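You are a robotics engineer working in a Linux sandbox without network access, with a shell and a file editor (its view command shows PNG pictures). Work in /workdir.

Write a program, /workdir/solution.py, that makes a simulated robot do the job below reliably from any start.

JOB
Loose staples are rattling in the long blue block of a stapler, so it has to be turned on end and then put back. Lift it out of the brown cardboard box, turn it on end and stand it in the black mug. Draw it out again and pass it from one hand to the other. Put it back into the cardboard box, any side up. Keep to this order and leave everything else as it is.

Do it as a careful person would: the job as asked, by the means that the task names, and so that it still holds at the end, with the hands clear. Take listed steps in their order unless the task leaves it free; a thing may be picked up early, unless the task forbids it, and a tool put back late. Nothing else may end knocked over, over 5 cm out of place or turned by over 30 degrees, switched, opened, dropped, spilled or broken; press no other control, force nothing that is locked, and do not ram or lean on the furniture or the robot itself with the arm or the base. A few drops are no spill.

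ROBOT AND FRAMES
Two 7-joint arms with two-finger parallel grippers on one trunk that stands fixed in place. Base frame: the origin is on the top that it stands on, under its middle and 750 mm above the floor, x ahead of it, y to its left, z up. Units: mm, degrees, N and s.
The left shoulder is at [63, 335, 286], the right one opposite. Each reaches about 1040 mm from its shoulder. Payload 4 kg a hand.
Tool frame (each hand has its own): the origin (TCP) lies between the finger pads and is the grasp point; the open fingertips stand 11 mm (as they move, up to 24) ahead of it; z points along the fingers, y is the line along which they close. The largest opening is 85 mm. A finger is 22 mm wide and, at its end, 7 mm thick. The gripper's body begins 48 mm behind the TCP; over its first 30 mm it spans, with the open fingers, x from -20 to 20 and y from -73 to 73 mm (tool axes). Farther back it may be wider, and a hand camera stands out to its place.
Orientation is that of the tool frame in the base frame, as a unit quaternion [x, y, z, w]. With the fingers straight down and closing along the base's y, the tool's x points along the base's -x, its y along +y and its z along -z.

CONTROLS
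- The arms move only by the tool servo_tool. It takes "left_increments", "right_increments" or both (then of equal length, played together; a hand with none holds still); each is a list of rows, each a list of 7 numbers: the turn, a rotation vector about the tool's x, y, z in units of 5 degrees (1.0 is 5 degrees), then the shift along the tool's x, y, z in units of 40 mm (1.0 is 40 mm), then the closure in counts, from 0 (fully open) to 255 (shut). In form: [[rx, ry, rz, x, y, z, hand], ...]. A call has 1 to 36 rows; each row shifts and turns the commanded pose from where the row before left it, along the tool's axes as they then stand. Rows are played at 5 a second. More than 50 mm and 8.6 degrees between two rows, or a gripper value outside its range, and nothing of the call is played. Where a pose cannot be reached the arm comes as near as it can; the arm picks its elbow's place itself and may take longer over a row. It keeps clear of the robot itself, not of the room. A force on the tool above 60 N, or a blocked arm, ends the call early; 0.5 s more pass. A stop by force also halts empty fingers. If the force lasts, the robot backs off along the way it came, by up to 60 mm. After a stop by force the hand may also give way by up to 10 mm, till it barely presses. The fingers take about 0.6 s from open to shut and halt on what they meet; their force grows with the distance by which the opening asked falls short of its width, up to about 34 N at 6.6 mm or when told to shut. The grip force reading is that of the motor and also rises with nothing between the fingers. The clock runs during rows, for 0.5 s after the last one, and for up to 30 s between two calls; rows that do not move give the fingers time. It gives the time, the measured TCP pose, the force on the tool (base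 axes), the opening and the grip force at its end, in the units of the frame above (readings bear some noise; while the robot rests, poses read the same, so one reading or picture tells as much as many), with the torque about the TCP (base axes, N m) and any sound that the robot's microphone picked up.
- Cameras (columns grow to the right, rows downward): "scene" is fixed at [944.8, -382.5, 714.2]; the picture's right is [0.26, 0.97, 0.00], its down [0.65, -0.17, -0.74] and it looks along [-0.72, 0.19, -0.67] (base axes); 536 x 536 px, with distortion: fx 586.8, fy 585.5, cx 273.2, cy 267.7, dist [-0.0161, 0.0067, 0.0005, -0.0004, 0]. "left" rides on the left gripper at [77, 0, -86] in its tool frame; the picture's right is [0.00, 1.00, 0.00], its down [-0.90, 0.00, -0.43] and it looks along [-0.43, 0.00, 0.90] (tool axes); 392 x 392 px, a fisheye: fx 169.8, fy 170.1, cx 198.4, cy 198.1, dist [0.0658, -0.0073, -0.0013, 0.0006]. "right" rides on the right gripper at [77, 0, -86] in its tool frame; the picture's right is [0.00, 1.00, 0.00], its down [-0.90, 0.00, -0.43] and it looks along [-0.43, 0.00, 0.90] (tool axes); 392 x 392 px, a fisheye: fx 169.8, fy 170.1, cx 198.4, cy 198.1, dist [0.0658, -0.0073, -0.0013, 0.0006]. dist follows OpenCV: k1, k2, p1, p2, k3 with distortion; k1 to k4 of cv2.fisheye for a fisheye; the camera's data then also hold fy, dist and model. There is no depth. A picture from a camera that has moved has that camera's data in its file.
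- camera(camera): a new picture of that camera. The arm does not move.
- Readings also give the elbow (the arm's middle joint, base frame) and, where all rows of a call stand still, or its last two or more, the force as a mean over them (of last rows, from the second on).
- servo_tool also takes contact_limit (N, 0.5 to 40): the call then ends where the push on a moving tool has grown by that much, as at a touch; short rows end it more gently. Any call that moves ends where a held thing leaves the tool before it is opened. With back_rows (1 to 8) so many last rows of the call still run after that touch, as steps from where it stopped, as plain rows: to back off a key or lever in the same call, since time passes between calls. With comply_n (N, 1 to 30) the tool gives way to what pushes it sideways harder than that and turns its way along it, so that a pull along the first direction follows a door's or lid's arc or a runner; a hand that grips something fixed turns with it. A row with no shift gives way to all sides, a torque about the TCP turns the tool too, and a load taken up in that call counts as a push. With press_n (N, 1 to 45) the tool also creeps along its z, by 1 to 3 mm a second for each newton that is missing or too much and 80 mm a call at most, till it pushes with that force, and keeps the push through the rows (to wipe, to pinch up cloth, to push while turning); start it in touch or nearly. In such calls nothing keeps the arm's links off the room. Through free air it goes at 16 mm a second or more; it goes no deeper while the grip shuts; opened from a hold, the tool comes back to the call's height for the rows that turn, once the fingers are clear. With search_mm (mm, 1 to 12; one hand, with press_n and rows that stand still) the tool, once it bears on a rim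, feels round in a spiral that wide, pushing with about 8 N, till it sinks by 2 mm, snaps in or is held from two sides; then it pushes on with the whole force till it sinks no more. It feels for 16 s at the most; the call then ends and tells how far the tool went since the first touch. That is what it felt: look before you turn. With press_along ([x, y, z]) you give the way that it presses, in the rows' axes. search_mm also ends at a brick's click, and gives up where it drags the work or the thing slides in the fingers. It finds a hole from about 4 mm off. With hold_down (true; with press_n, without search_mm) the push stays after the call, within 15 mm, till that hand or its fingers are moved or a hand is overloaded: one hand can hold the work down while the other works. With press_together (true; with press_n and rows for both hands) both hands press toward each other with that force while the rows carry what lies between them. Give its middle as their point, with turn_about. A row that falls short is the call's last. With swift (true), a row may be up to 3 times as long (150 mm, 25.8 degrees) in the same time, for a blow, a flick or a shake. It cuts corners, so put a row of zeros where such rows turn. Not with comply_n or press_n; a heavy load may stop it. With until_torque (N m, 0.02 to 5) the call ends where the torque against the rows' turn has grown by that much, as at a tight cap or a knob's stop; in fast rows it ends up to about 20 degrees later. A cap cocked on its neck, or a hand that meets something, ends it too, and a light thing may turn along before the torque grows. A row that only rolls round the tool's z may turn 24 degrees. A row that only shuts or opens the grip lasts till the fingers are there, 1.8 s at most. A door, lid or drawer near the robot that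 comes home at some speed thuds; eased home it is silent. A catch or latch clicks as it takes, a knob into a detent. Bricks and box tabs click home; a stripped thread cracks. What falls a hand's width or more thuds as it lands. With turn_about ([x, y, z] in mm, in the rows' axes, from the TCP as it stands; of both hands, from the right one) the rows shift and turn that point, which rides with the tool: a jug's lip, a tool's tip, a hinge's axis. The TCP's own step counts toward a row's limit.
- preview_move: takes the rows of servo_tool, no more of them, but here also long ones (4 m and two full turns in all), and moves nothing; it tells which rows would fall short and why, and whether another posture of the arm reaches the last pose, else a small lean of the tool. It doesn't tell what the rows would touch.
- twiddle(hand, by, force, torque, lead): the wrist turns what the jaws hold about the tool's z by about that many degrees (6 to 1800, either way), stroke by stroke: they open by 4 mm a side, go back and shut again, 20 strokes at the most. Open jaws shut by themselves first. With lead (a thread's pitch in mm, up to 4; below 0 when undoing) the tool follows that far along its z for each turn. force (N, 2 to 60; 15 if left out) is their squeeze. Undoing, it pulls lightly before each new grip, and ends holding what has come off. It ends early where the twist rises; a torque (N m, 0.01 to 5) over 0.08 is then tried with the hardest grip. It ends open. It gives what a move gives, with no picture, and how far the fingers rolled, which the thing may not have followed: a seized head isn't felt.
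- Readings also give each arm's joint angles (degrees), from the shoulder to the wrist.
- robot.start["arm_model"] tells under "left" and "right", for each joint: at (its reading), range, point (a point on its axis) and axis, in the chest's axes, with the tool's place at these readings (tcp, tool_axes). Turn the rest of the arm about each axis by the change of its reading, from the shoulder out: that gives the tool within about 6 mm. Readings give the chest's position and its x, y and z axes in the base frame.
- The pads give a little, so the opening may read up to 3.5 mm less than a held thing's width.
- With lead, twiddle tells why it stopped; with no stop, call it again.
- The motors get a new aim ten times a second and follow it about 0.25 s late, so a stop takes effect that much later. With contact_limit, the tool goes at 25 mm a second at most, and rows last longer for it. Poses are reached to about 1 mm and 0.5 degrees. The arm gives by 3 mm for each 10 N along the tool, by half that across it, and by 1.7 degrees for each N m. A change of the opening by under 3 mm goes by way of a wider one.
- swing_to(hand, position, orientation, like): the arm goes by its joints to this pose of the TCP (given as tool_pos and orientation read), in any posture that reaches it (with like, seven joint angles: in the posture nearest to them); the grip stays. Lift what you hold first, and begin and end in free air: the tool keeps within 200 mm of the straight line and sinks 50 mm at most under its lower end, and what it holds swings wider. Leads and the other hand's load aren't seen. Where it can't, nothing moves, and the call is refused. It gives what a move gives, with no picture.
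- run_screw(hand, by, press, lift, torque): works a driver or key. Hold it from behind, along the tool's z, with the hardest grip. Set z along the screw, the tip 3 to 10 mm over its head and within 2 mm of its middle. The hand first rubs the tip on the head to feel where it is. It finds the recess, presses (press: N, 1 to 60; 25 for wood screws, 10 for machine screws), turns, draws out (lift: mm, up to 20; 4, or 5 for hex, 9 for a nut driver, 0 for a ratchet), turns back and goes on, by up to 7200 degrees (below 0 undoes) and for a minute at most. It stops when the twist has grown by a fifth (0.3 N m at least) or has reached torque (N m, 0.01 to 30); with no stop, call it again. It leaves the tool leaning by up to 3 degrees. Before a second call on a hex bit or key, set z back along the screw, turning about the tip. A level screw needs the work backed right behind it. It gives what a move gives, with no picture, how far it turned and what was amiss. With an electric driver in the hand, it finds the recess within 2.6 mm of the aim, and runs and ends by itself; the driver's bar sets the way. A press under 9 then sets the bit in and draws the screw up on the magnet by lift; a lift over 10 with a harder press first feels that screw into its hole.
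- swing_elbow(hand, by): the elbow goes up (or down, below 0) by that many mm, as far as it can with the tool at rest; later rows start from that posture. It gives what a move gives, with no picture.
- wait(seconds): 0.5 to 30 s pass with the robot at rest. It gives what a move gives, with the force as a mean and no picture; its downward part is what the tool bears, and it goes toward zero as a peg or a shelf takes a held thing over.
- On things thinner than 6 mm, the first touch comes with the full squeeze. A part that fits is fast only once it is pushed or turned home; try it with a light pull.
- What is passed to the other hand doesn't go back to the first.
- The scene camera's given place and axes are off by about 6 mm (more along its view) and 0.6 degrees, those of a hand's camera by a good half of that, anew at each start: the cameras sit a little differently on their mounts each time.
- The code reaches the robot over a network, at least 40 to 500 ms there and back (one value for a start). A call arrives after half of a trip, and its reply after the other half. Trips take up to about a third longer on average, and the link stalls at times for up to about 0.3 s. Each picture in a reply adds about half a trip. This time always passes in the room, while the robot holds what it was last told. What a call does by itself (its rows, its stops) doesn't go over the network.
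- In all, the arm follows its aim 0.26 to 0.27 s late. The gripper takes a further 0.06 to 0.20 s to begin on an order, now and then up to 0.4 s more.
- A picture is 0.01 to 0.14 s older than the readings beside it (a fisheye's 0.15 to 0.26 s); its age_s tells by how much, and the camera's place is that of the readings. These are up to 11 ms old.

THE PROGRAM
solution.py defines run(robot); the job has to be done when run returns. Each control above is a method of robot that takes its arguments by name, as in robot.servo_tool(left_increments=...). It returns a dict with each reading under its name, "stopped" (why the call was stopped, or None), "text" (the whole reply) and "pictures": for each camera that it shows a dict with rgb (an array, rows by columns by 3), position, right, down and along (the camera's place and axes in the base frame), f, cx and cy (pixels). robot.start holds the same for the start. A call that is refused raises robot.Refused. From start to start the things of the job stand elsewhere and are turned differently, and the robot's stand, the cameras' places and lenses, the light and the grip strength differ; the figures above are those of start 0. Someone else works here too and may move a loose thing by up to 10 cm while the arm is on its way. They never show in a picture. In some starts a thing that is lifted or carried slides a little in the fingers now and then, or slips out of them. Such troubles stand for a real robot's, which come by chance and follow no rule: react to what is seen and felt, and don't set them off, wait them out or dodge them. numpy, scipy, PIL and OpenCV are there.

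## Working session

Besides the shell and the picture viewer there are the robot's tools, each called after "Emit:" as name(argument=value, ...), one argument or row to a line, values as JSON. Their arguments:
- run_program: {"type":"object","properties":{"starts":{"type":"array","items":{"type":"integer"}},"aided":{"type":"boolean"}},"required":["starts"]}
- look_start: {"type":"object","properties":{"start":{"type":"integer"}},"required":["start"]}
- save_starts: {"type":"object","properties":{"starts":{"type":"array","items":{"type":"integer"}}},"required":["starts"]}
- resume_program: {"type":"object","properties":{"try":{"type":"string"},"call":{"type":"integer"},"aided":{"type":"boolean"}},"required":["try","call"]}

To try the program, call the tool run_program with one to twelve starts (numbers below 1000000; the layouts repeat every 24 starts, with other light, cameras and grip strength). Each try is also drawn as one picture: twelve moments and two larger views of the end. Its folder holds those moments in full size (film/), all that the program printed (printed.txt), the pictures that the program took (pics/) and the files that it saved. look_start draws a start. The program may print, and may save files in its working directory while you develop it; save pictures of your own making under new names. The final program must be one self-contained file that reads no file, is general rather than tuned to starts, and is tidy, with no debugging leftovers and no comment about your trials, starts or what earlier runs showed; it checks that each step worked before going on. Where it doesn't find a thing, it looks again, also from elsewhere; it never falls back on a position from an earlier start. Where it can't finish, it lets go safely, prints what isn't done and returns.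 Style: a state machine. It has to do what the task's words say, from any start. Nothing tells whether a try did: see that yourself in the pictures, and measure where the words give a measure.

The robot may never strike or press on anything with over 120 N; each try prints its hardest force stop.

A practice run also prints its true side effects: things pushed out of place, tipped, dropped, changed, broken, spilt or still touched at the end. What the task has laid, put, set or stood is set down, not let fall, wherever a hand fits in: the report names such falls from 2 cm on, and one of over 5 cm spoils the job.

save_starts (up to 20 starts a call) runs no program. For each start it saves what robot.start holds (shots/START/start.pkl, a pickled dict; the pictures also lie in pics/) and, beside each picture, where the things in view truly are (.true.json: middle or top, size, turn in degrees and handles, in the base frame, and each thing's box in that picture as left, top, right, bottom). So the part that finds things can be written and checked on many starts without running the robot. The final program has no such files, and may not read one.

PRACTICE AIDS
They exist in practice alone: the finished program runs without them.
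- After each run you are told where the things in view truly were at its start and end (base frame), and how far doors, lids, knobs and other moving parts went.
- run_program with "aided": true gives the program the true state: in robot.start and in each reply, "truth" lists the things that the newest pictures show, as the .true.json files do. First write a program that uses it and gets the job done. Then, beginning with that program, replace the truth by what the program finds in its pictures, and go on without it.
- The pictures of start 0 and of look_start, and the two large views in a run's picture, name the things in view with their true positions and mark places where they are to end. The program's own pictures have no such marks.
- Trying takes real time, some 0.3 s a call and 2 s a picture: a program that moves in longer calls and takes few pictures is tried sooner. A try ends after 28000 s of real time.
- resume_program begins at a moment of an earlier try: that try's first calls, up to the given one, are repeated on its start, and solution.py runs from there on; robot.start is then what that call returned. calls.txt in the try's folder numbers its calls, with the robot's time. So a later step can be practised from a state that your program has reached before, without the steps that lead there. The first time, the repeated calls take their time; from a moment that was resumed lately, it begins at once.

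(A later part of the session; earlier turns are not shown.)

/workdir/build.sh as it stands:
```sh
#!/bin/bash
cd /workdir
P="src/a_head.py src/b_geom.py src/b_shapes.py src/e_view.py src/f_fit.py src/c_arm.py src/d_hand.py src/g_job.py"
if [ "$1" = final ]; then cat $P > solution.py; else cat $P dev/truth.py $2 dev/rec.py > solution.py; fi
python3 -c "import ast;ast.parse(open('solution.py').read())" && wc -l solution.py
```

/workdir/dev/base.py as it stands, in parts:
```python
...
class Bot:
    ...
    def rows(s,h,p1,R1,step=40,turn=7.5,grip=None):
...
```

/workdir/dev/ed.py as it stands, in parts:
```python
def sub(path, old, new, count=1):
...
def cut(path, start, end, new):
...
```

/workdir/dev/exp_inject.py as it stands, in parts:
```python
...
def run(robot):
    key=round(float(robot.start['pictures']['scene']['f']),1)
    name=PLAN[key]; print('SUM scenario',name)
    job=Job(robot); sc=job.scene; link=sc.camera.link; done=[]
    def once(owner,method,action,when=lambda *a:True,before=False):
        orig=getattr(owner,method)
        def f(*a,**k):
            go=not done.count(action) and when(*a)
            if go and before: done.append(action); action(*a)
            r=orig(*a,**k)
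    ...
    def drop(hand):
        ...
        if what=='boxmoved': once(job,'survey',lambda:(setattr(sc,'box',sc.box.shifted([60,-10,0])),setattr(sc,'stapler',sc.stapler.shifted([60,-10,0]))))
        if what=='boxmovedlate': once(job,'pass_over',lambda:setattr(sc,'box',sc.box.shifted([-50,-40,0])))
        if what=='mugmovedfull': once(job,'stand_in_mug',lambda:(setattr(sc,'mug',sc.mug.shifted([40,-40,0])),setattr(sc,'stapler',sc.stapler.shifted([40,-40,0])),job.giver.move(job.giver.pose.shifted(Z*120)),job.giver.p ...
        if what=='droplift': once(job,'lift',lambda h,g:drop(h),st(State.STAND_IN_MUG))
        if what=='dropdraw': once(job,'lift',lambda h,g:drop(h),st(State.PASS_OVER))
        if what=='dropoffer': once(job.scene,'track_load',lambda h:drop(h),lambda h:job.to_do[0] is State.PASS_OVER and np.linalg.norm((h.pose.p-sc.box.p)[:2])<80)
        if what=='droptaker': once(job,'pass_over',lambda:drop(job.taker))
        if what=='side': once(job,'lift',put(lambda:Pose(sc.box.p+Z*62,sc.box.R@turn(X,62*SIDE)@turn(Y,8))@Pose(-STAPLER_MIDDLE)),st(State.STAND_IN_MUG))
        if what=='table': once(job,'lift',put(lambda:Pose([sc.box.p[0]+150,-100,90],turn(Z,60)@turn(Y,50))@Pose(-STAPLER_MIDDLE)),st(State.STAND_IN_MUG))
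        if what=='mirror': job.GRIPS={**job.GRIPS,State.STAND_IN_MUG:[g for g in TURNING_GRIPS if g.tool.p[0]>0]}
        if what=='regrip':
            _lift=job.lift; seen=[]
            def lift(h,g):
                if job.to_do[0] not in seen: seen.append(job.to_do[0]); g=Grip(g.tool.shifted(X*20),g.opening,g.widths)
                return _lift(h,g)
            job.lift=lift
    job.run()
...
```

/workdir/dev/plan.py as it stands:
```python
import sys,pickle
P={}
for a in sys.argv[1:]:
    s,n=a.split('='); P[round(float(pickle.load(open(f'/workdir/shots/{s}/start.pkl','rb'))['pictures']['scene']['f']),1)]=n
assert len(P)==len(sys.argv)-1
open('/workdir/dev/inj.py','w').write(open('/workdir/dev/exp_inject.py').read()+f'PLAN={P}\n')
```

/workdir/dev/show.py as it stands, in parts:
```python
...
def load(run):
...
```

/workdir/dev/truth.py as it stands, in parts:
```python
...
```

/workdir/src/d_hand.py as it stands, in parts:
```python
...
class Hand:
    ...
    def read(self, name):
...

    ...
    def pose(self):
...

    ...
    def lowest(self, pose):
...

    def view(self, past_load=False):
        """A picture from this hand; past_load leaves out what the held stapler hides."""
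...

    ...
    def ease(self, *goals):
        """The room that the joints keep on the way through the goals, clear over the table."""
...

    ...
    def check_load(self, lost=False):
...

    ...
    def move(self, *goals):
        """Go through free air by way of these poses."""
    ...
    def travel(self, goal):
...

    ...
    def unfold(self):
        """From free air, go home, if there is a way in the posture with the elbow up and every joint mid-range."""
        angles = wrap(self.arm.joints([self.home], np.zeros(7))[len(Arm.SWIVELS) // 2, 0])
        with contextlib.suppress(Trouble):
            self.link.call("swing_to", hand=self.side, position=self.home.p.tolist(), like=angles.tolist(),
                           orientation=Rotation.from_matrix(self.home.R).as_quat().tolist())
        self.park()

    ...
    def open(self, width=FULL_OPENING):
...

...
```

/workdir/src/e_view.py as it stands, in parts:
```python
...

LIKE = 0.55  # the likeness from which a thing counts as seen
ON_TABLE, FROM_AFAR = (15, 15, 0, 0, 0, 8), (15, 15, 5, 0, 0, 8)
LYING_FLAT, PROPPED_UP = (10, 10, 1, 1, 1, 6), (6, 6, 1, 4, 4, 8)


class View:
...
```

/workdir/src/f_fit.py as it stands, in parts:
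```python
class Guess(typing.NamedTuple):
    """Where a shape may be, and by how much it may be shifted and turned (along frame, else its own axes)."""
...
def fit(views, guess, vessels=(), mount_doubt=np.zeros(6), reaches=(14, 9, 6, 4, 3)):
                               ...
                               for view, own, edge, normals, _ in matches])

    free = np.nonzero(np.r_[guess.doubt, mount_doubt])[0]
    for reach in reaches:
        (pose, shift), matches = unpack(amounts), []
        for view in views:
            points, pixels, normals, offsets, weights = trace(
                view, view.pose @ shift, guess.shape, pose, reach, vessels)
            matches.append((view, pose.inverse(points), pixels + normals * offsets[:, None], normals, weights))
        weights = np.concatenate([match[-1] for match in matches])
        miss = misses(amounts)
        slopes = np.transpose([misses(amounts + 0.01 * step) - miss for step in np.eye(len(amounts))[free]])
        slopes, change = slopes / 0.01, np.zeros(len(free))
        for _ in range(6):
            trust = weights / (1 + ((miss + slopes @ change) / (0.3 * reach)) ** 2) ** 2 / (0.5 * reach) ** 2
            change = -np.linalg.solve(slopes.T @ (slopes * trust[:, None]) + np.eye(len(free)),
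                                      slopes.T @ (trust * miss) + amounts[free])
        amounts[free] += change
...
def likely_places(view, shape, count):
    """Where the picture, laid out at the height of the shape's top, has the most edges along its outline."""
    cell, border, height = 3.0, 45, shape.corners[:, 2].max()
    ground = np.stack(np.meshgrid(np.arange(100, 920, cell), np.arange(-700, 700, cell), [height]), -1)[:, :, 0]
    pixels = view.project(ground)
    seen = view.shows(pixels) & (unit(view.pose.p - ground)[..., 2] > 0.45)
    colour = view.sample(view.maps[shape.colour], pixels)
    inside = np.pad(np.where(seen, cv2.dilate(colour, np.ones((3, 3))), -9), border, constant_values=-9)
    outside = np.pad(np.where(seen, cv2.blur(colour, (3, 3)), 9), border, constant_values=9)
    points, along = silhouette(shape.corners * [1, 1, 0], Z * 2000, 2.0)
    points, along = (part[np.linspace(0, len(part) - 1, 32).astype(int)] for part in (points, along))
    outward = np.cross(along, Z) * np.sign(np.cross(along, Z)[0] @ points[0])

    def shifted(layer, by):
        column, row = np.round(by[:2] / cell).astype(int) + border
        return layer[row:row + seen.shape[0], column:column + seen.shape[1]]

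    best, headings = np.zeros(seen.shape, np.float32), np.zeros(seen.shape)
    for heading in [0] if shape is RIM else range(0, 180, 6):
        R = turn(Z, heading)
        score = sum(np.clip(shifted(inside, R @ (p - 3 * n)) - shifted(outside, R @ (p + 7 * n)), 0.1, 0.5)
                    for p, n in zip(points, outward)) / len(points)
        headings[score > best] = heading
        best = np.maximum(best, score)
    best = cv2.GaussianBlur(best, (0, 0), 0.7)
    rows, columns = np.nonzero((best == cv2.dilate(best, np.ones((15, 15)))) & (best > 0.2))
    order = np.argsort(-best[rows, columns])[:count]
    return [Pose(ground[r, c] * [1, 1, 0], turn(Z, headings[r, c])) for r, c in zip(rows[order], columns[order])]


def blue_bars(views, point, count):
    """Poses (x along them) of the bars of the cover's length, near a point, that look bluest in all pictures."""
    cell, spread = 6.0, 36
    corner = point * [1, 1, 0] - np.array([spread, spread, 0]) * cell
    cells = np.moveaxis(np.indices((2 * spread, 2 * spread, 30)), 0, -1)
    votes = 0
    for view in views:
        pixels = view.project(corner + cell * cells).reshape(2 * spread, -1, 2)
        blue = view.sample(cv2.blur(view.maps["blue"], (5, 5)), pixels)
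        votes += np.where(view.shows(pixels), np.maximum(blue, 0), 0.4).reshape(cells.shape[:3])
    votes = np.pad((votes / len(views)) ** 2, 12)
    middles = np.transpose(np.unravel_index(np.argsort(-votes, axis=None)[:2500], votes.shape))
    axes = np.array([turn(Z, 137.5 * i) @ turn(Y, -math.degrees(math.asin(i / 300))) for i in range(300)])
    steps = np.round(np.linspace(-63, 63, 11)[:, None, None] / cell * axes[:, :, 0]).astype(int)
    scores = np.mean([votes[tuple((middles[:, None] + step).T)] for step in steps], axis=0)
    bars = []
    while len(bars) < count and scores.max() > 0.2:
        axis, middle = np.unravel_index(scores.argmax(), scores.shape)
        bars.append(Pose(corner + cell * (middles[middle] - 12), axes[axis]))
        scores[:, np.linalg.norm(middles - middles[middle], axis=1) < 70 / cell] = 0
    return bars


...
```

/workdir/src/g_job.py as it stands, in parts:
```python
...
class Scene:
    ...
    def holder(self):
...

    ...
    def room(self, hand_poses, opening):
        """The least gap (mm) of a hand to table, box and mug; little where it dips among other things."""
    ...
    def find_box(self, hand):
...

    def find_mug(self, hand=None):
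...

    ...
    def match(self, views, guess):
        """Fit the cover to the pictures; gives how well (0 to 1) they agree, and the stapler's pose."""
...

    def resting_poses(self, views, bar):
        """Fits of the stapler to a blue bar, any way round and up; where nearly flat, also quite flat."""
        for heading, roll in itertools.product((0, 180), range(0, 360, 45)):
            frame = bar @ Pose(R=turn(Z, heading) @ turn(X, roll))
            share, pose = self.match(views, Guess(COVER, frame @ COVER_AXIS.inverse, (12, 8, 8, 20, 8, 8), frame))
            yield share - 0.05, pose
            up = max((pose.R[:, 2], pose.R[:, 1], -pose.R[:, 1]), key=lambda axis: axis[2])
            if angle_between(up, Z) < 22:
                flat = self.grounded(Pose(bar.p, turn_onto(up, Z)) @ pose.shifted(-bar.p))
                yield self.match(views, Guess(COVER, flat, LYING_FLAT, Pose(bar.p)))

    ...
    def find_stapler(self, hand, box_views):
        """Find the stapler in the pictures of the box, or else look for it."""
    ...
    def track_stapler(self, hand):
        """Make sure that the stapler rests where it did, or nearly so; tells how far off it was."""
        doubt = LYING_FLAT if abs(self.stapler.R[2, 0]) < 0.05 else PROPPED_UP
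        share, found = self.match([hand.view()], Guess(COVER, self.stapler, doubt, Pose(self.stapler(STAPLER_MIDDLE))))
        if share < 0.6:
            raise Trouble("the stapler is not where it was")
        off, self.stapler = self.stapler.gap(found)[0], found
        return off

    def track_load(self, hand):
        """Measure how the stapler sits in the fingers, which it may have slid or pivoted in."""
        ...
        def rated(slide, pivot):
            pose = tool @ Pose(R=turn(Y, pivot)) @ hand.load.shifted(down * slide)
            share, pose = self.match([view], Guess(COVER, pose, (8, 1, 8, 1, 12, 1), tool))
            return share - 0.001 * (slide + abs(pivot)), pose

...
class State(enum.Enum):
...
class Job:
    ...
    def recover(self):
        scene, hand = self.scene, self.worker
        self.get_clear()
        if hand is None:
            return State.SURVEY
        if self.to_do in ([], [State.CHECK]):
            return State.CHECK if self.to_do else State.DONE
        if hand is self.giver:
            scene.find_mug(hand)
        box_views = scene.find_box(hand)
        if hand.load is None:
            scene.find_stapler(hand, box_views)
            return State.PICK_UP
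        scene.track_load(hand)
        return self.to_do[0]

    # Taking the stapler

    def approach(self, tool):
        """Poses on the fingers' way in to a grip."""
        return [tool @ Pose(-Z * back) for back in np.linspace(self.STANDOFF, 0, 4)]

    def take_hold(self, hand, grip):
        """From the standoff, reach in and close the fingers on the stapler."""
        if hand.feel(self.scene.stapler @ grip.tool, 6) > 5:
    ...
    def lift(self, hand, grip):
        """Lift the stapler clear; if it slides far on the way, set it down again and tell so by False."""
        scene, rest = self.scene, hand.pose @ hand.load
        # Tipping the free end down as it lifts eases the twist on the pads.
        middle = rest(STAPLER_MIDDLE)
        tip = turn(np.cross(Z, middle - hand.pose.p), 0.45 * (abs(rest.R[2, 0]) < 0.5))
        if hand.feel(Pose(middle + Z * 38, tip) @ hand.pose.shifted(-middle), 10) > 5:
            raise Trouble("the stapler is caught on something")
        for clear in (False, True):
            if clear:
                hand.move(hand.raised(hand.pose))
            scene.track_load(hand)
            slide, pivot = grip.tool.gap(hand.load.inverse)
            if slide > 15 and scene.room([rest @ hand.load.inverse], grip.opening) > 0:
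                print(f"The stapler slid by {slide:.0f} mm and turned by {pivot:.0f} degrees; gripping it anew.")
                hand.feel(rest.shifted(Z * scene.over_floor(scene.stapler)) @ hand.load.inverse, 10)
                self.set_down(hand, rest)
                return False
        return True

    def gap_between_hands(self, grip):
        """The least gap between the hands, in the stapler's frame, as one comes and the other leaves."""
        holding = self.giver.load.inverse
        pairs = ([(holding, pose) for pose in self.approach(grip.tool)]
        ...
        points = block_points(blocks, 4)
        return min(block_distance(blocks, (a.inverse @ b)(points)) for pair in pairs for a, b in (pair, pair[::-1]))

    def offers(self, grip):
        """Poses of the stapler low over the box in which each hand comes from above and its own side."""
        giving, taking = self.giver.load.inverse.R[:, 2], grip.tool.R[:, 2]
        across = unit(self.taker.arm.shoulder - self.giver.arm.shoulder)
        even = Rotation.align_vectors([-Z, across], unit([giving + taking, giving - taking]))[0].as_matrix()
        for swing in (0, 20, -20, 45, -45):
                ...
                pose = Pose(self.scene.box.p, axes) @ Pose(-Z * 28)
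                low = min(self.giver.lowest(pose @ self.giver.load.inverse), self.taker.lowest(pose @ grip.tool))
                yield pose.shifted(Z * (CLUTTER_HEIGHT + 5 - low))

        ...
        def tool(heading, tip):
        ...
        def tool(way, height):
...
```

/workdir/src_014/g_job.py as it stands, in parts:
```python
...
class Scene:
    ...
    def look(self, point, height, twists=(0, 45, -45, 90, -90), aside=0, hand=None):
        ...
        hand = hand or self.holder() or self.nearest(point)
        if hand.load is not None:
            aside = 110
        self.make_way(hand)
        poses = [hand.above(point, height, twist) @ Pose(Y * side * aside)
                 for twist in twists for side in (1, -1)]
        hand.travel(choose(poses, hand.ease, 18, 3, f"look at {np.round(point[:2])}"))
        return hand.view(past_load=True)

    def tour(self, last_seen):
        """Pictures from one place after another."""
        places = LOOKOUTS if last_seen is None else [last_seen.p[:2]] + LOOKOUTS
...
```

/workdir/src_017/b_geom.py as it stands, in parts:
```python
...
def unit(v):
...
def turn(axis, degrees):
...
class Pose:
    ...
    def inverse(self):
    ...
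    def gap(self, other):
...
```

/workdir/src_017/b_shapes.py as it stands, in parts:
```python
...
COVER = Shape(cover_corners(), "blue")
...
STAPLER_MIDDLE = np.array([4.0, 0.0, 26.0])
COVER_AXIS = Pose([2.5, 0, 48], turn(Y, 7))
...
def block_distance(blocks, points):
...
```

```bash
cd /workdir && cat > /tmp/e4.py <<'EOF'
exec(open('/workdir/dev/ed.py').read())
cut('src/g_job.py','''        if hand is self.giver:
            scene.find_mug(hand)
        box_views''','    # Taking the stapler','''        if hand.load is not None:
            (scene.find_mug if self.to_do[0] is State.STAND_IN_MUG else scene.find_box)(hand)
            scene.track_load(hand)
            return self.to_do[0]
        if hand is self.giver:
            scene.find_mug(hand)
        scene.find_stapler(hand, scene.find_box(hand))
        return State.PICK_UP

''')
sub('src/f_fit.py','''            matches.append((view, pose.inverse(points), pixels + normals * offsets[:, None], normals, weights))
''','''            edge = pixels + normals * offsets[:, None]
            matches.append((view, pose.inverse(points), edge, normals, weights))
''')
sub('src/f_fit.py','''    ground = np.stack(np.meshgrid(np.arange(100, 920, cell), np.arange(-700, 700, cell), [height]), -1)[:, :, 0]
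''','''    ground = np.dstack(np.meshgrid(np.arange(100, 920, cell), np.arange(-700, 700, cell), [height]))
''')
sub('src/f_fit.py','''    rows, columns = np.nonzero((best == cv2.dilate(best, np.ones((15, 15)))) & (best > 0.2))
    order = np.argsort(-best[rows, columns])[:count]
    return [Pose(ground[r, c] * [1, 1, 0], turn(Z, headings[r, c])) for r, c in zip(rows[order], columns[order])]
''','''    peaks = (best == cv2.dilate(best, np.ones((15, 15)))) & (best > 0.2)
    return [Pose(ground[peaks][i] * [1, 1, 0], turn(Z, headings[peaks][i]))
            for i in np.argsort(-best[peaks])[:count]]
''')
sub('src/f_fit.py','"""Poses (x along them) of the bars of the cover\'s length, near a point, that look bluest in all pictures."""','"""Poses (x along them) of the bars near a point, as long as the cover, that look bluest in all views."""')
sub('src/d_hand.py','"""From free air, go home, if there is a way in the posture with the elbow up and every joint mid-range."""','"""From free air, go home; where there is a way, with the elbow up and every joint mid-range."""')
sub('src/g_job.py','''            share, pose = self.match(views, Guess(COVER, frame @ COVER_AXIS.inverse, (12, 8, 8, 20, 8, 8), frame))
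''','''            share, pose = self.match(views, Guess(COVER, frame @ COVER_AXIS.inverse, ALONG_A_BAR, frame))
''')
sub('src/e_view.py','LYING_FLAT, PROPPED_UP = (10, 10, 1, 1, 1, 6), (6, 6, 1, 4, 4, 8)\n','LYING_FLAT, PROPPED_UP = (10, 10, 1, 1, 1, 6), (6, 6, 1, 4, 4, 8)\nALONG_A_BAR, IN_THE_FINGERS = (12, 8, 8, 20, 8, 8), (8, 1, 8, 1, 12, 1)\n')
sub('src/e_view.py','''LIKE = 0.55  # the likeness from which a thing counts as seen
''','''LIKE = 0.55  # the likeness from which a thing counts as seen

# How far a guess may be off: shifts along, then turns about, three axes.
''')
sub('src/g_job.py','Guess(COVER, pose, (8, 1, 8, 1, 12, 1), tool)','Guess(COVER, pose, IN_THE_FINGERS, tool)')
sub('src/g_job.py','''        share, found = self.match([hand.view()], Guess(COVER, self.stapler, doubt, Pose(self.stapler(STAPLER_MIDDLE))))
''','''        guess = Guess(COVER, self.stapler, doubt, Pose(self.stapler(STAPLER_MIDDLE)))
        share, found = self.match([hand.view()], guess)
''')
sub('src/g_job.py','''            slide, pivot = grip.tool.gap(hand.load.inverse)
''','''            slide = grip.tool.gap(hand.load.inverse)[0]
''')
sub('src/g_job.py','slid by {slide:.0f} mm and turned by {pivot:.0f} degrees; gripping','slid by {slide:.0f} mm in the fingers; gripping')
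sub('src/g_job.py','''        return min(block_distance(blocks, (a.inverse @ b)(points)) for pair in pairs for a, b in (pair, pair[::-1]))
''','''        return min(block_distance(blocks, (a.inverse @ b)(points))
                   for pair in pairs for a, b in (pair, pair[::-1]))
''')
sub('src/g_job.py','''                low = min(self.giver.lowest(pose @ self.giver.load.inverse), self.taker.lowest(pose @ grip.tool))
''','''                low = min(giver.lowest(pose @ giver.load.inverse), taker.lowest(pose @ grip.tool))
''')
sub('src/g_job.py','''        giving, taking = self.giver.load.inverse.R[:, 2], grip.tool.R[:, 2]
        across = unit(self.taker.arm.shoulder - self.giver.arm.shoulder)
''','''        giver, taker = self.giver, self.taker
        giving, taking = giver.load.inverse.R[:, 2], grip.tool.R[:, 2]
        across = unit(taker.arm.shoulder - giver.arm.shoulder)
''')
s=open('/workdir/src/b_geom.py').read().rstrip('\n')+'\n'; open('/workdir/src/b_geom.py','w').write(s)
sub('dev/exp_inject.py',"        if what=='table':","""        if what.startswith('lay'):
            _,stage,where=what.split('-')
            def lay(*a,where=where):
                h=sc.holder(); at={'box':sc.box.p+Z*58,'wall':sc.box.p+Z*58+X*25,'near':sc.box.p+Z*58-X*25,'table':sc.box.p+[150,-30,58]}[where]
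                C=[Pose(at,sc.box.R@turn(Z,hd+d)@turn(X,r)@turn(Y,t))@Pose(-STAPLER_MIDDLE)@h.load.inverse for hd in(0,180) for d in ((0,) if where!='table' else (0,45,90,135)) for r in(58,-58) for t in(0,10,-10)]
                T=max(C,key=lambda T:min(h.ease(T.shifted(Z*60),T),5*sc.room([T],45)))
                h.travel(T.shifted(Z*60)); h.move(T); drop(h); h.check_load()
            if stage=='put': once(job,'pass_over',lay)
            else: once(job,'lift',lay,st({'mug':State.STAND_IN_MUG,'pass':State.PASS_OVER}[stage]))
        if what=='table':""")
EOF
python3 /tmp/e4.py && python3 dev/plan.py 1=lay-mug-box 2=lay-pass-box 4=lay-put-box 6=lay-mug-table 7=lay-pass-table 9=lay-put-wall && ./build.sh dev dev/inj.py
```

```text
Traceback (most recent call last):
  File "/workdir/dev/plan.py", line 5, in <module>
    assert len(P)==len(sys.argv)-1
           ^^^^^^^^^^^^^^^^^^^^^^^
AssertionError
```

Emit:
run_program(
  starts=[1,2,4,6,7,9],
  aided=true,
)

```text
start 1: the program ran to its end; ended at 197 s after 98 calls; force stops 0; side effects: none; picture: runs/020_start1/film.png
truly, at the start (base frame, mm): stapler middle [510.0, -30.0, 20.0], turned 90.0 degrees; mug middle [331.0, -346.0, 48.0], turned -88.0 degrees; packing box middle [510.0, -30.0, 25.0], turned 90.0 degrees; wooden stick middle [438.0, 221.0, 70.0], turned 158.0 degrees; rubber stamp middle [320.0, 70.0, 39.0], turned 100.0 degrees; stapler arm middle [510.0, -29.0, 45.0], turned to -0.0 degrees (shut 0.0, open 9.0); index card middle [360.0, -180.0, 1.0], turned 178.0 degrees; fruit bread pack middle [419.0, 227.0, 30.0], turned -135.0 degrees; ink pad middle [300.0, -40.0, 8.0], turned 90.0 degrees
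truly, at the end (base frame, mm): stapler middle [511.0, -28.0, 20.0], turned 90.0 degrees; mug middle [331.0, -346.0, 48.0], turned -88.0 degrees; packing box middle [511.0, -29.0, 25.0], turned 90.0 degrees; drink sachet middle [509.0, 386.0, 48.0], turned 89.0 degrees; plain sheet middle [587.0, 367.0, 58.0]; drink sachet middle [511.0, 386.0, 31.0], turned 92.0 degrees; wooden stick middle [438.0, 221.0, 70.0], turned 158.0 degrees; drink sachet middle [512.0, 388.0, 23.0], turned 89.0 degrees; cake pack middle [411.0, 347.0, 31.0], turned 150.0 degrees; drink sachet middle [513.0, 386.0, 14.0], turned 86.0 degrees; wooden bowl middle [490.0, 298.0, 31.0], turned 90.0 degrees; cracker pack middle [572.0, 295.0, 27.0], turned 165.0 degrees; wafer pack middle [498.0, 280.0, 20.0], turned 155.0 degrees; fruit bread pack middle [419.0, 227.0, 30.0], turned -135.0 degrees; tub lid middle [270.0, 418.0, 74.0], turned 83.0 degrees; ice cream tub middle [270.0, 418.0, 38.0], turned 83.0 degrees
truly, parts that move: stapler arm turns from 0 (shut) to 9 (open) degrees: -0 at the start, -0 to 0.3 on the way, -0 at the end
Could not take up the stapler: the stapler slipped out of the right hand.
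Done: the stapler stood in the mug, changed hands and is back in the box.

start 2: the program ran to its end; ended at 171 s after 75 calls; force stops 0; side effects: none; picture: runs/020_start2/film.png
truly, at the start (base frame, mm): stapler middle [460.0, -30.0, 20.0], turned 90.0 degrees; mug middle [331.0, -364.0, 48.0], turned 135.0 degrees; packing box middle [460.0, -30.0, 25.0], turned 90.0 degrees; stapler arm middle [460.0, -29.0, 45.0], turned to -0.0 degrees (shut 0.0, open 9.0); wooden stick middle [388.0, 221.0, 70.0], turned 158.0 degrees; fruit bread pack middle [369.0, 227.0, 30.0], turned -135.0 degrees; cracker pack middle [522.0, 295.0, 27.0], turned 165.0 degrees; wafer pack middle [448.0, 280.0, 20.0], turned 155.0 degrees; rubber stamp middle [270.0, 70.0, 39.0], turned 100.0 degrees; wooden bowl middle [440.0, 298.0, 31.0], turned 90.0 degrees; plain sheet middle [537.0, 367.0, 58.0]
truly, at the end (base frame, mm): stapler middle [461.0, -30.0, 20.0], turned 90.0 degrees; mug middle [331.0, -364.0, 48.0], turned 135.0 degrees; packing box middle [460.0, -30.0, 25.0], turned 90.0 degrees; plain sheet middle [537.0, 367.0, 58.0]; drink sachet middle [459.0, 386.0, 48.0], turned 89.0 degrees; drink sachet middle [461.0, 386.0, 31.0], turned 92.0 degrees; drink sachet middle [462.0, 388.0, 23.0], turned 89.0 degrees; cracker pack middle [522.0, 295.0, 27.0], turned 165.0 degrees; drink sachet middle [463.0, 386.0, 14.0], turned 86.0 degrees; wooden stick middle [388.0, 221.0, 70.0], turned 158.0 degrees; wooden bowl middle [440.0, 298.0, 31.0], turned 90.0 degrees; wafer pack middle [448.0, 280.0, 20.0], turned 155.0 degrees; cake pack middle [361.0, 347.0, 31.0], turned 150.0 degrees; fruit bread pack middle [369.0, 227.0, 30.0], turned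 -135.0 degrees; tub lid middle [220.0, 418.0, 74.0], turned 83.0 degrees; pressed-flat bag blank middle [426.0, 608.0, 15.0]
truly, parts that move: stapler arm turns from 0 (shut) to 9 (open) degrees: -0 at the start, -0 to -0 on the way, -0 at the end
Done: the stapler stood in the mug, changed hands and is back in the box.

start 4: the program ran to its end; ended at 183 s after 81 calls; force stops 0; side effects: none; picture: runs/020_start4/film.png
truly, at the start (base frame, mm): stapler middle [510.0, -80.0, 20.0], turned 90.0 degrees; mug middle [449.0, -385.0, 48.0], turned -11.0 degrees; packing box middle [510.0, -80.0, 25.0], turned 90.0 degrees; stapler arm middle [510.0, -78.0, 45.0], turned to -0.0 degrees (shut 0.0, open 9.0); wooden stick middle [438.0, 171.0, 70.0], turned 158.0 degrees; rubber stamp middle [320.0, 20.0, 39.0], turned 100.0 degrees; fruit bread pack middle [419.0, 177.0, 30.0], turned -135.0 degrees; ink pad middle [300.0, -90.0, 8.0], turned 90.0 degrees; index card middle [360.0, -230.0, 1.0], turned 178.0 degrees; wafer pack middle [498.0, 230.0, 20.0], turned 155.0 degrees; wooden bowl middle [490.0, 248.0, 31.0], turned 90.0 degrees; cracker pack middle [572.0, 245.0, 27.0], turned 165.0 degrees
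truly, at the end (base frame, mm): stapler middle [509.0, -82.0, 20.0], turned 90.0 degrees; mug middle [449.0, -385.0, 48.0], turned -11.0 degrees; packing box middle [510.0, -80.0, 25.0], turned 90.0 degrees; drink sachet middle [509.0, 336.0, 48.0], turned 89.0 degrees; plain sheet middle [587.0, 317.0, 58.0]; drink sachet middle [511.0, 336.0, 31.0], turned 92.0 degrees; drink sachet middle [512.0, 338.0, 23.0], turned 89.0 degrees; drink sachet middle [513.0, 336.0, 14.0], turned 86.0 degrees; cake pack middle [411.0, 297.0, 31.0], turned 150.0 degrees; wooden stick middle [438.0, 171.0, 70.0], turned 158.0 degrees; wooden bowl middle [490.0, 248.0, 31.0], turned 90.0 degrees; cracker pack middle [572.0, 245.0, 27.0], turned 165.0 degrees; wafer pack middle [498.0, 230.0, 20.0], turned 155.0 degrees; tub lid middle [270.0, 368.0, 74.0], turned 83.0 degrees; pressed-flat bag blank middle [578.0, 451.0, 4.0]; printed sheet middle [574.0, 498.0, 3.0]
truly, parts that move: stapler arm turns from 0 (shut) to 9 (open) degrees: -0 at the start, -0 to 0.2 on the way, -0 at the end
Done: the stapler stood in the mug, changed hands and is back in the box.

start 6: the program ran to its end; ended at 176 s after 77 calls; force stops 0; side effects: none; picture: runs/020_start6/film.png
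truly, at the start (base frame, mm): stapler middle [460.0, -30.0, 20.0], turned 90.0 degrees; mug middle [581.0, -281.0, 48.0], turned -4.0 degrees; packing box middle [460.0, -30.0, 25.0], turned 90.0 degrees; stapler arm middle [460.0, -28.0, 45.0], turned to -0.0 degrees (shut 0.0, open 9.0); wooden stick middle [388.0, 221.0, 70.0], turned 158.0 degrees; cracker pack middle [522.0, 295.0, 27.0], turned 165.0 degrees; fruit bread pack middle [369.0, 227.0, 30.0], turned -135.0 degrees; wafer pack middle [448.0, 280.0, 20.0], turned 155.0 degrees; wooden bowl middle [440.0, 298.0, 31.0], turned 90.0 degrees; plain sheet middle [537.0, 367.0, 58.0]; index card middle [310.0, -180.0, 1.0], turned 178.0 degrees; rubber stamp middle [270.0, 70.0, 39.0], turned 100.0 degrees; drink sachet middle [459.0, 386.0, 48.0], turned 89.0 degrees; ink pad middle [250.0, -40.0, 8.0], turned 90.0 degrees
truly, at the end (base frame, mm): stapler middle [461.0, -28.0, 20.0], turned 90.0 degrees; mug middle [581.0, -281.0, 48.0], turned -4.0 degrees; packing box middle [460.0, -30.0, 25.0], turned 90.0 degrees; plain sheet middle [537.0, 367.0, 58.0]; drink sachet middle [459.0, 386.0, 48.0], turned 89.0 degrees; drink sachet middle [461.0, 386.0, 31.0], turned 92.0 degrees; cracker pack middle [522.0, 295.0, 27.0], turned 165.0 degrees; drink sachet middle [462.0, 388.0, 23.0], turned 89.0 degrees; wooden stick middle [388.0, 221.0, 70.0], turned 158.0 degrees; drink sachet middle [463.0, 386.0, 14.0], turned 86.0 degrees; wooden bowl middle [440.0, 298.0, 31.0], turned 90.0 degrees; wafer pack middle [448.0, 280.0, 20.0], turned 155.0 degrees; cake pack middle [361.0, 347.0, 31.0], turned 150.0 degrees; fruit bread pack middle [369.0, 227.0, 30.0], turned -135.0 degrees; tub lid middle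 [220.0, 418.0, 74.0], turned 83.0 degrees; pressed-flat bag blank middle [426.0, 608.0, 15.0]
truly, parts that move: stapler arm turns from 0 (shut) to 9 (open) degrees: -0 at the start, -0 to 0.7 on the way, -0 at the end
Done: the stapler stood in the mug, changed hands and is back in the box.

start 7: the program ran to its end; ended at 219 s after 100 calls; force stops 0; side effects: none; picture: runs/020_start7/film.png
truly, at the start (base frame, mm): stapler middle [460.0, -80.0, 20.0], turned 90.0 degrees; mug middle [601.0, -265.0, 48.0], turned -165.0 degrees; packing box middle [460.0, -80.0, 25.0], turned 90.0 degrees; wooden stick middle [388.0, 171.0, 70.0], turned 158.0 degrees; stapler arm middle [460.0, -78.0, 45.0], turned to -0.0 degrees (shut 0.0, open 9.0); fruit bread pack middle [369.0, 177.0, 30.0], turned -135.0 degrees; index card middle [310.0, -230.0, 1.0], turned 178.0 degrees; rubber stamp middle [270.0, 20.0, 39.0], turned 100.0 degrees; wafer pack middle [448.0, 230.0, 20.0], turned 155.0 degrees; cracker pack middle [522.0, 245.0, 27.0], turned 165.0 degrees; wooden bowl middle [440.0, 248.0, 31.0], turned 90.0 degrees; plain sheet middle [537.0, 317.0, 58.0]; ink pad middle [250.0, -90.0, 8.0], turned 90.0 degrees
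truly, at the end (base frame, mm): stapler middle [448.0, -88.0, 20.0], turned 86.0 degrees; mug middle [601.0, -265.0, 48.0], turned -165.0 degrees; packing box middle [448.0, -88.0, 25.0], turned 86.0 degrees; plain sheet middle [537.0, 317.0, 58.0]; drink sachet middle [459.0, 336.0, 48.0], turned 89.0 degrees; drink sachet middle [461.0, 336.0, 31.0], turned 92.0 degrees; drink sachet middle [462.0, 338.0, 23.0], turned 89.0 degrees; drink sachet middle [463.0, 336.0, 14.0], turned 86.0 degrees; cracker pack middle [522.0, 245.0, 27.0], turned 165.0 degrees; cake pack middle [361.0, 297.0, 31.0], turned 150.0 degrees; wooden bowl middle [440.0, 248.0, 31.0], turned 90.0 degrees; wafer pack middle [448.0, 230.0, 20.0], turned 155.0 degrees; wooden stick middle [388.0, 171.0, 70.0], turned 158.0 degrees; fruit bread pack middle [369.0, 177.0, 30.0], turned -135.0 degrees; pressed-flat bag blank middle [426.0, 558.0, 15.0]; tub lid middle [220.0, 368.0, 74.0], turned 83.0 degrees
truly, parts that move: stapler arm turns from 0 (shut) to 9 (open) degrees: -0 at the start, -0 to 0.4 on the way, -0 at the end
Could not take up the stapler: the stapler slipped out of the right hand.
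Done: the stapler stood in the mug, changed hands and is back in the box.

start 9: the program ran to its end; ended at 181 s after 76 calls; force stops 0; side effects: none; picture: runs/020_start9/film.png
truly, at the start (base frame, mm): stapler middle [460.0, -30.0, 20.0], turned 90.0 degrees; mug middle [334.0, -371.0, 48.0], turned 102.0 degrees; packing box middle [460.0, -30.0, 25.0], turned 90.0 degrees; stapler arm middle [460.0, -28.0, 45.0], turned to -0.0 degrees (shut 0.0, open 9.0); wooden stick middle [388.0, 221.0, 70.0], turned 158.0 degrees; rubber stamp middle [270.0, 70.0, 39.0], turned 100.0 degrees; index card middle [310.0, -180.0, 1.0], turned 178.0 degrees; ink pad middle [250.0, -40.0, 8.0], turned 90.0 degrees
truly, at the end (base frame, mm): stapler middle [459.0, -28.0, 20.0], turned 90.0 degrees; mug middle [334.0, -371.0, 48.0], turned 102.0 degrees; packing box middle [459.0, -30.0, 25.0], turned 90.0 degrees; plain sheet middle [537.0, 367.0, 58.0]; drink sachet middle [459.0, 386.0, 48.0], turned 89.0 degrees; drink sachet middle [461.0, 386.0, 31.0], turned 92.0 degrees; drink sachet middle [462.0, 388.0, 23.0], turned 89.0 degrees; cracker pack middle [522.0, 295.0, 27.0], turned 165.0 degrees; wooden stick middle [388.0, 221.0, 70.0], turned 158.0 degrees; drink sachet middle [463.0, 386.0, 14.0], turned 86.0 degrees; wooden bowl middle [440.0, 298.0, 31.0], turned 90.0 degrees; wafer pack middle [448.0, 280.0, 20.0], turned 155.0 degrees; cake pack middle [361.0, 347.0, 31.0], turned 150.0 degrees; fruit bread pack middle [369.0, 227.0, 30.0], turned -135.0 degrees; tub lid middle [220.0, 418.0, 74.0], turned 83.0 degrees; pressed-flat bag blank middle [426.0, 608.0, 15.0]
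truly, parts that move: stapler arm turns from 0 (shut) to 9 (open) degrees: -0 at the start, -0 to 0.7 on the way, -0 at the end
Done: the stapler stood in the mug, changed hands and is back in the box.
```

```bash
cd /workdir && ls runs/020_start7 runs/020_start7/film; grep -n -i -B4 -A2 "left the tool\|slip" runs/020_start7/calls.txt runs/020_start1/calls.txt | cut -c1-260 | head -40; head -3 runs/020_start7/calls.txt | cut -c1-300
sed -i "s/round(float(pickle.load(open(f'\/workdir\/shots\/{s}\/start.pkl','rb'))\['pictures'\]\['scene'\]\['f'\]),1)/round(float(sum(pickle.load(open(f'\/workdir\/shots\/{s}\/start.pkl','rb'))['pictures']['scene']['position'])),1)/" dev/plan.py
sed -i "s/key=round(float(robot.start\['pictures'\]\['scene'\]\['f'\]),1)/key=round(float(sum(robot.start['pictures']['scene']['position'])),1)/" dev/exp_inject.py
python3 dev/plan.py 1=lay-mug-box 2=lay-pass-box 4=lay-put-box 6=lay-mug-table 7=lay-pass-table 9=lay-put-wall && ./build.sh dev dev/inj.py && tail -1 dev/inj.py
```

```text
runs/020_start7:
calls.txt
film
film.png
pics
printed.txt
solution.py

runs/020_start7/film:
00_0s.png
01_16s.png
02_30s.png
03_45s.png
04_63s.png
05_76s.png
06_101s.png
07_118s.png
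08_139s.png
09_171s.png
10_195s.png
11_219s.png
1 8.0 s swing_to
2 16.2 s swing_to
3 16.4 s camera
1401 solution.py
PLAN={1614.1: 'lay-mug-box', 2000.4: 'lay-pass-box', 378.0: 'lay-put-box', 1538.5: 'lay-mug-table', 2057.4: 'lay-pass-table', 1587.7: 'lay-put-wall'}
```

Emit:
run_program(
  starts=[1,2,4,6,7,9],
  aided=true,
)

```text
start 1: the program ran to its end; ended at 261 s after 127 calls; force stops 0; side effects: none; picture: runs/021_start1/film.png
truly, at the start (base frame, mm): stapler middle [510.0, -30.0, 20.0], turned 90.0 degrees; mug middle [331.0, -346.0, 48.0], turned -88.0 degrees; packing box middle [510.0, -30.0, 25.0], turned 90.0 degrees; wooden stick middle [438.0, 221.0, 70.0], turned 158.0 degrees; rubber stamp middle [320.0, 70.0, 39.0], turned 100.0 degrees; stapler arm middle [510.0, -29.0, 45.0], turned to -0.0 degrees (shut 0.0, open 9.0); index card middle [360.0, -180.0, 1.0], turned 178.0 degrees; fruit bread pack middle [419.0, 227.0, 30.0], turned -135.0 degrees; ink pad middle [300.0, -40.0, 8.0], turned 90.0 degrees
truly, at the end (base frame, mm): stapler middle [515.0, -36.0, 20.0], turned 93.0 degrees; mug middle [330.0, -346.0, 48.0], turned -89.0 degrees; packing box middle [516.0, -37.0, 25.0], turned 93.0 degrees; drink sachet middle [509.0, 386.0, 48.0], turned 89.0 degrees; plain sheet middle [587.0, 367.0, 58.0]; drink sachet middle [511.0, 386.0, 31.0], turned 92.0 degrees; wooden stick middle [438.0, 221.0, 70.0], turned 158.0 degrees; drink sachet middle [512.0, 388.0, 23.0], turned 89.0 degrees; cake pack middle [411.0, 347.0, 31.0], turned 150.0 degrees; drink sachet middle [513.0, 386.0, 14.0], turned 86.0 degrees; wooden bowl middle [490.0, 298.0, 31.0], turned 90.0 degrees; cracker pack middle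 [572.0, 295.0, 27.0], turned 165.0 degrees; wafer pack middle [498.0, 280.0, 20.0], turned 155.0 degrees; fruit bread pack middle [419.0, 227.0, 30.0], turned -135.0 degrees; tub lid middle [270.0, 418.0, 74.0], turned 83.0 degrees; ice cream tub middle [270.0, 418.0, 38.0], turned 83.0 degrees
truly, parts that move: stapler arm turns from 0 (shut) to 9 (open) degrees: -0 at the start, -0 to -0 on the way, -0 at the end
SUM scenario lay-mug-box
Could not take up the stapler: the stapler slipped out of the right hand.
Could not take up the stapler: the stapler slipped out of the right hand.
SUM 127 calls 261 s {'ez': 357, 'S': np.float64(4.4)}

start 2: the program ran to its end; ended at 201 s after 88 calls; force stops 0; side effects: none; picture: runs/021_start2/film.png
truly, at the start (base frame, mm): stapler middle [460.0, -30.0, 20.0], turned 90.0 degrees; mug middle [331.0, -364.0, 48.0], turned 135.0 degrees; packing box middle [460.0, -30.0, 25.0], turned 90.0 degrees; stapler arm middle [460.0, -29.0, 45.0], turned to -0.0 degrees (shut 0.0, open 9.0); wooden stick middle [388.0, 221.0, 70.0], turned 158.0 degrees; fruit bread pack middle [369.0, 227.0, 30.0], turned -135.0 degrees; cracker pack middle [522.0, 295.0, 27.0], turned 165.0 degrees; wafer pack middle [448.0, 280.0, 20.0], turned 155.0 degrees; rubber stamp middle [270.0, 70.0, 39.0], turned 100.0 degrees; wooden bowl middle [440.0, 298.0, 31.0], turned 90.0 degrees; plain sheet middle [537.0, 367.0, 58.0]
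truly, at the end (base frame, mm): stapler middle [458.0, -32.0, 20.0], turned 90.0 degrees; mug middle [331.0, -364.0, 48.0], turned 135.0 degrees; packing box middle [457.0, -32.0, 25.0], turned 90.0 degrees; plain sheet middle [537.0, 367.0, 58.0]; drink sachet middle [459.0, 386.0, 48.0], turned 89.0 degrees; drink sachet middle [461.0, 386.0, 31.0], turned 92.0 degrees; drink sachet middle [462.0, 388.0, 23.0], turned 89.0 degrees; cracker pack middle [522.0, 295.0, 27.0], turned 165.0 degrees; drink sachet middle [463.0, 386.0, 14.0], turned 86.0 degrees; wooden stick middle [388.0, 221.0, 70.0], turned 158.0 degrees; wooden bowl middle [440.0, 298.0, 31.0], turned 90.0 degrees; wafer pack middle [448.0, 280.0, 20.0], turned 155.0 degrees; cake pack middle [361.0, 347.0, 31.0], turned 150.0 degrees; fruit bread pack middle [369.0, 227.0, 30.0], turned -135.0 degrees; tub lid middle [220.0, 418.0, 74.0], turned 83.0 degrees; pressed-flat bag blank middle [426.0, 608.0, 15.0]
truly, parts that move: stapler arm turns from 0 (shut) to 9 (open) degrees: -0 at the start, -0 to -0 on the way, -0 at the end
SUM scenario lay-pass-box
Could not take up the stapler: the right hand does not reach [484. -71.  74.].
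SUM 88 calls 201 s {'ez': 421, 'S': np.float64(4.4)}

start 4: the program ran to its end; ended at 234 s after 98 calls; force stops 0; side effects: none; picture: runs/021_start4/film.png
truly, at the start (base frame, mm): stapler middle [510.0, -80.0, 20.0], turned 90.0 degrees; mug middle [449.0, -385.0, 48.0], turned -11.0 degrees; packing box middle [510.0, -80.0, 25.0], turned 90.0 degrees; stapler arm middle [510.0, -78.0, 45.0], turned to -0.0 degrees (shut 0.0, open 9.0); wooden stick middle [438.0, 171.0, 70.0], turned 158.0 degrees; rubber stamp middle [320.0, 20.0, 39.0], turned 100.0 degrees; fruit bread pack middle [419.0, 177.0, 30.0], turned -135.0 degrees; ink pad middle [300.0, -90.0, 8.0], turned 90.0 degrees; index card middle [360.0, -230.0, 1.0], turned 178.0 degrees; wafer pack middle [498.0, 230.0, 20.0], turned 155.0 degrees; wooden bowl middle [490.0, 248.0, 31.0], turned 90.0 degrees; cracker pack middle [572.0, 245.0, 27.0], turned 165.0 degrees
truly, at the end (base frame, mm): stapler middle [512.0, -77.0, 20.0], turned 90.0 degrees; mug middle [449.0, -385.0, 48.0], turned -11.0 degrees; packing box middle [510.0, -80.0, 25.0], turned 90.0 degrees; drink sachet middle [509.0, 336.0, 48.0], turned 89.0 degrees; plain sheet middle [587.0, 317.0, 58.0]; drink sachet middle [511.0, 336.0, 31.0], turned 92.0 degrees; drink sachet middle [512.0, 338.0, 23.0], turned 89.0 degrees; drink sachet middle [513.0, 336.0, 14.0], turned 86.0 degrees; cake pack middle [411.0, 297.0, 31.0], turned 150.0 degrees; wooden stick middle [438.0, 171.0, 70.0], turned 158.0 degrees; wooden bowl middle [490.0, 248.0, 31.0], turned 90.0 degrees; cracker pack middle [572.0, 245.0, 27.0], turned 165.0 degrees; wafer pack middle [498.0, 230.0, 20.0], turned 155.0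 degrees; tub lid middle [270.0, 368.0, 74.0], turned 83.0 degrees; pressed-flat bag blank middle [578.0, 451.0, 4.0]; printed sheet middle [574.0, 498.0, 3.0]
truly, parts that move: stapler arm turns from 0 (shut) to 9 (open) degrees: -0 at the start, -0 to 0.2 on the way, -0 at the end
SUM scenario lay-put-box
Could not draw it out and pass it to the other hand: the left hand does not reach [493. -61. 128.].
SUM 98 calls 234 s {'ez': 94, 'S': np.float64(4.5)}

start 6: the program ran to its end; ended at 248 s after 108 calls; force stops 0; side effects: none; picture: runs/021_start6/film.png
truly, at the start (base frame, mm): stapler middle [460.0, -30.0, 20.0], turned 90.0 degrees; mug middle [581.0, -281.0, 48.0], turned -4.0 degrees; packing box middle [460.0, -30.0, 25.0], turned 90.0 degrees; stapler arm middle [460.0, -28.0, 45.0], turned to -0.0 degrees (shut 0.0, open 9.0); wooden stick middle [388.0, 221.0, 70.0], turned 158.0 degrees; cracker pack middle [522.0, 295.0, 27.0], turned 165.0 degrees; fruit bread pack middle [369.0, 227.0, 30.0], turned -135.0 degrees; wafer pack middle [448.0, 280.0, 20.0], turned 155.0 degrees; wooden bowl middle [440.0, 298.0, 31.0], turned 90.0 degrees; plain sheet middle [537.0, 367.0, 58.0]; index card middle [310.0, -180.0, 1.0], turned 178.0 degrees; rubber stamp middle [270.0, 70.0, 39.0], turned 100.0 degrees; drink sachet middle [459.0, 386.0, 48.0], turned 89.0 degrees; ink pad middle [250.0, -40.0, 8.0], turned 90.0 degrees
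truly, at the end (base frame, mm): stapler middle [457.0, -29.0, 20.0], turned 89.0 degrees; mug middle [580.0, -281.0, 48.0], turned -6.0 degrees; packing box middle [457.0, -30.0, 25.0], turned 89.0 degrees; plain sheet middle [537.0, 367.0, 58.0]; drink sachet middle [459.0, 386.0, 48.0], turned 89.0 degrees; drink sachet middle [461.0, 386.0, 31.0], turned 92.0 degrees; cracker pack middle [522.0, 295.0, 27.0], turned 165.0 degrees; drink sachet middle [462.0, 388.0, 23.0], turned 89.0 degrees; drink sachet middle [463.0, 386.0, 14.0], turned 86.0 degrees; wooden stick middle [388.0, 221.0, 70.0], turned 158.0 degrees; wooden bowl middle [440.0, 298.0, 31.0], turned 90.0 degrees; wafer pack middle [448.0, 280.0, 20.0], turned 155.0 degrees; cake pack middle [361.0, 347.0, 31.0], turned 150.0 degrees; fruit bread pack middle [369.0, 227.0, 30.0], turned -135.0 degrees; tub lid middle [220.0, 418.0, 74.0], turned 83.0 degrees; pressed-flat bag blank middle [426.0, 608.0, 15.0]
truly, parts that move: stapler arm turns from 0 (shut) to 9 (open) degrees: -0 at the start, -0 to 0.6 on the way, -0 at the end
SUM scenario lay-mug-table
Could not take up the stapler: the stapler slipped out of the right hand.
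SUM 108 calls 248 s {'ez': 416, 'S': np.float64(4.5)}

start 7: the program ran to its end; ended at 413 s after 186 calls; force stops 0; side effects: none; picture: runs/021_start7/film.png
truly, at the start (base frame, mm): stapler middle [460.0, -80.0, 20.0], turned 90.0 degrees; mug middle [601.0, -265.0, 48.0], turned -165.0 degrees; packing box middle [460.0, -80.0, 25.0], turned 90.0 degrees; wooden stick middle [388.0, 171.0, 70.0], turned 158.0 degrees; stapler arm middle [460.0, -78.0, 45.0], turned to -0.0 degrees (shut 0.0, open 9.0); fruit bread pack middle [369.0, 177.0, 30.0], turned -135.0 degrees; index card middle [310.0, -230.0, 1.0], turned 178.0 degrees; rubber stamp middle [270.0, 20.0, 39.0], turned 100.0 degrees; wafer pack middle [448.0, 230.0, 20.0], turned 155.0 degrees; cracker pack middle [522.0, 245.0, 27.0], turned 165.0 degrees; wooden bowl middle [440.0, 248.0, 31.0], turned 90.0 degrees; plain sheet middle [537.0, 317.0, 58.0]; ink pad middle [250.0, -90.0, 8.0], turned 90.0 degrees
truly, at the end (base frame, mm): stapler middle [457.0, -82.0, 20.0], turned 89.0 degrees; mug middle [601.0, -265.0, 48.0], turned -165.0 degrees; packing box middle [457.0, -84.0, 25.0], turned 88.0 degrees; plain sheet middle [537.0, 317.0, 58.0]; drink sachet middle [459.0, 336.0, 48.0], turned 89.0 degrees; drink sachet middle [461.0, 336.0, 31.0], turned 92.0 degrees; drink sachet middle [462.0, 338.0, 23.0], turned 89.0 degrees; drink sachet middle [463.0, 336.0, 14.0], turned 86.0 degrees; cracker pack middle [522.0, 245.0, 27.0], turned 165.0 degrees; cake pack middle [361.0, 297.0, 31.0], turned 150.0 degrees; wooden bowl middle [440.0, 248.0, 31.0], turned 90.0 degrees; wafer pack middle [448.0, 230.0, 20.0], turned 155.0 degrees; wooden stick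 middle [388.0, 171.0, 70.0], turned 158.0 degrees; fruit bread pack middle [369.0, 177.0, 30.0], turned -135.0 degrees; tub lid middle [220.0, 368.0, 74.0], turned 83.0 degrees; pressed-flat bag blank middle [426.0, 558.0, 15.0]
truly, parts that move: stapler arm turns from 0 (shut) to 9 (open) degrees: -0 at the start, -0 to 1.5 on the way, -0 at the end
SUM scenario lay-pass-table
The stapler slid by 17 mm in the fingers; gripping it anew.
Could not take up the stapler: the stapler slipped out of the right hand.
Could not take up the stapler: the stapler slipped out of the right hand.
Could not stand the stapler on end in the mug: there is no way to stand the stapler in the mug.
The stapler slid by 16 mm in the fingers; gripping it anew.
Could not take up the stapler: the right hand does not reach [ 628. -155.  135.].
SUM 186 calls 413 s {'ez': 314, 'S': np.float64(4.4)}

start 9: the program ran to its end; ended at 218 s after 89 calls; force stops 0; side effects: none; picture: runs/021_start9/film.png
truly, at the start (base frame, mm): stapler middle [460.0, -30.0, 20.0], turned 90.0 degrees; mug middle [334.0, -371.0, 48.0], turned 102.0 degrees; packing box middle [460.0, -30.0, 25.0], turned 90.0 degrees; stapler arm middle [460.0, -28.0, 45.0], turned to -0.0 degrees (shut 0.0, open 9.0); wooden stick middle [388.0, 221.0, 70.0], turned 158.0 degrees; rubber stamp middle [270.0, 70.0, 39.0], turned 100.0 degrees; index card middle [310.0, -180.0, 1.0], turned 178.0 degrees; ink pad middle [250.0, -40.0, 8.0], turned 90.0 degrees
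truly, at the end (base frame, mm): stapler middle [456.0, -23.0, 20.0], turned 89.0 degrees; mug middle [334.0, -371.0, 48.0], turned 102.0 degrees; packing box middle [456.0, -23.0, 25.0], turned 89.0 degrees; plain sheet middle [537.0, 367.0, 58.0]; drink sachet middle [459.0, 386.0, 48.0], turned 89.0 degrees; drink sachet middle [461.0, 386.0, 31.0], turned 92.0 degrees; drink sachet middle [462.0, 388.0, 23.0], turned 89.0 degrees; cracker pack middle [522.0, 295.0, 27.0], turned 165.0 degrees; wooden stick middle [388.0, 221.0, 70.0], turned 158.0 degrees; drink sachet middle [463.0, 386.0, 14.0], turned 86.0 degrees; wooden bowl middle [440.0, 298.0, 31.0], turned 90.0 degrees; wafer pack middle [448.0, 280.0, 20.0], turned 155.0 degrees; cake pack middle [361.0, 347.0, 31.0], turned 150.0 degrees; fruit bread pack middle [369.0, 227.0, 30.0], turned -135.0 degrees; tub lid middle [220.0, 418.0, 74.0], turned 83.0 degrees; pressed-flat bag blank middle [426.0, 608.0, 15.0]
truly, parts that move: stapler arm turns from 0 (shut) to 9 (open) degrees: -0 at the start, -0 to 0.1 on the way, -0 at the end
SUM scenario lay-put-wall
Could not draw it out and pass it to the other hand: the left hand does not reach [470. -51.  68.].
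SUM 89 calls 218 s {'ez': 468, 'S': np.float64(4.0)}
```

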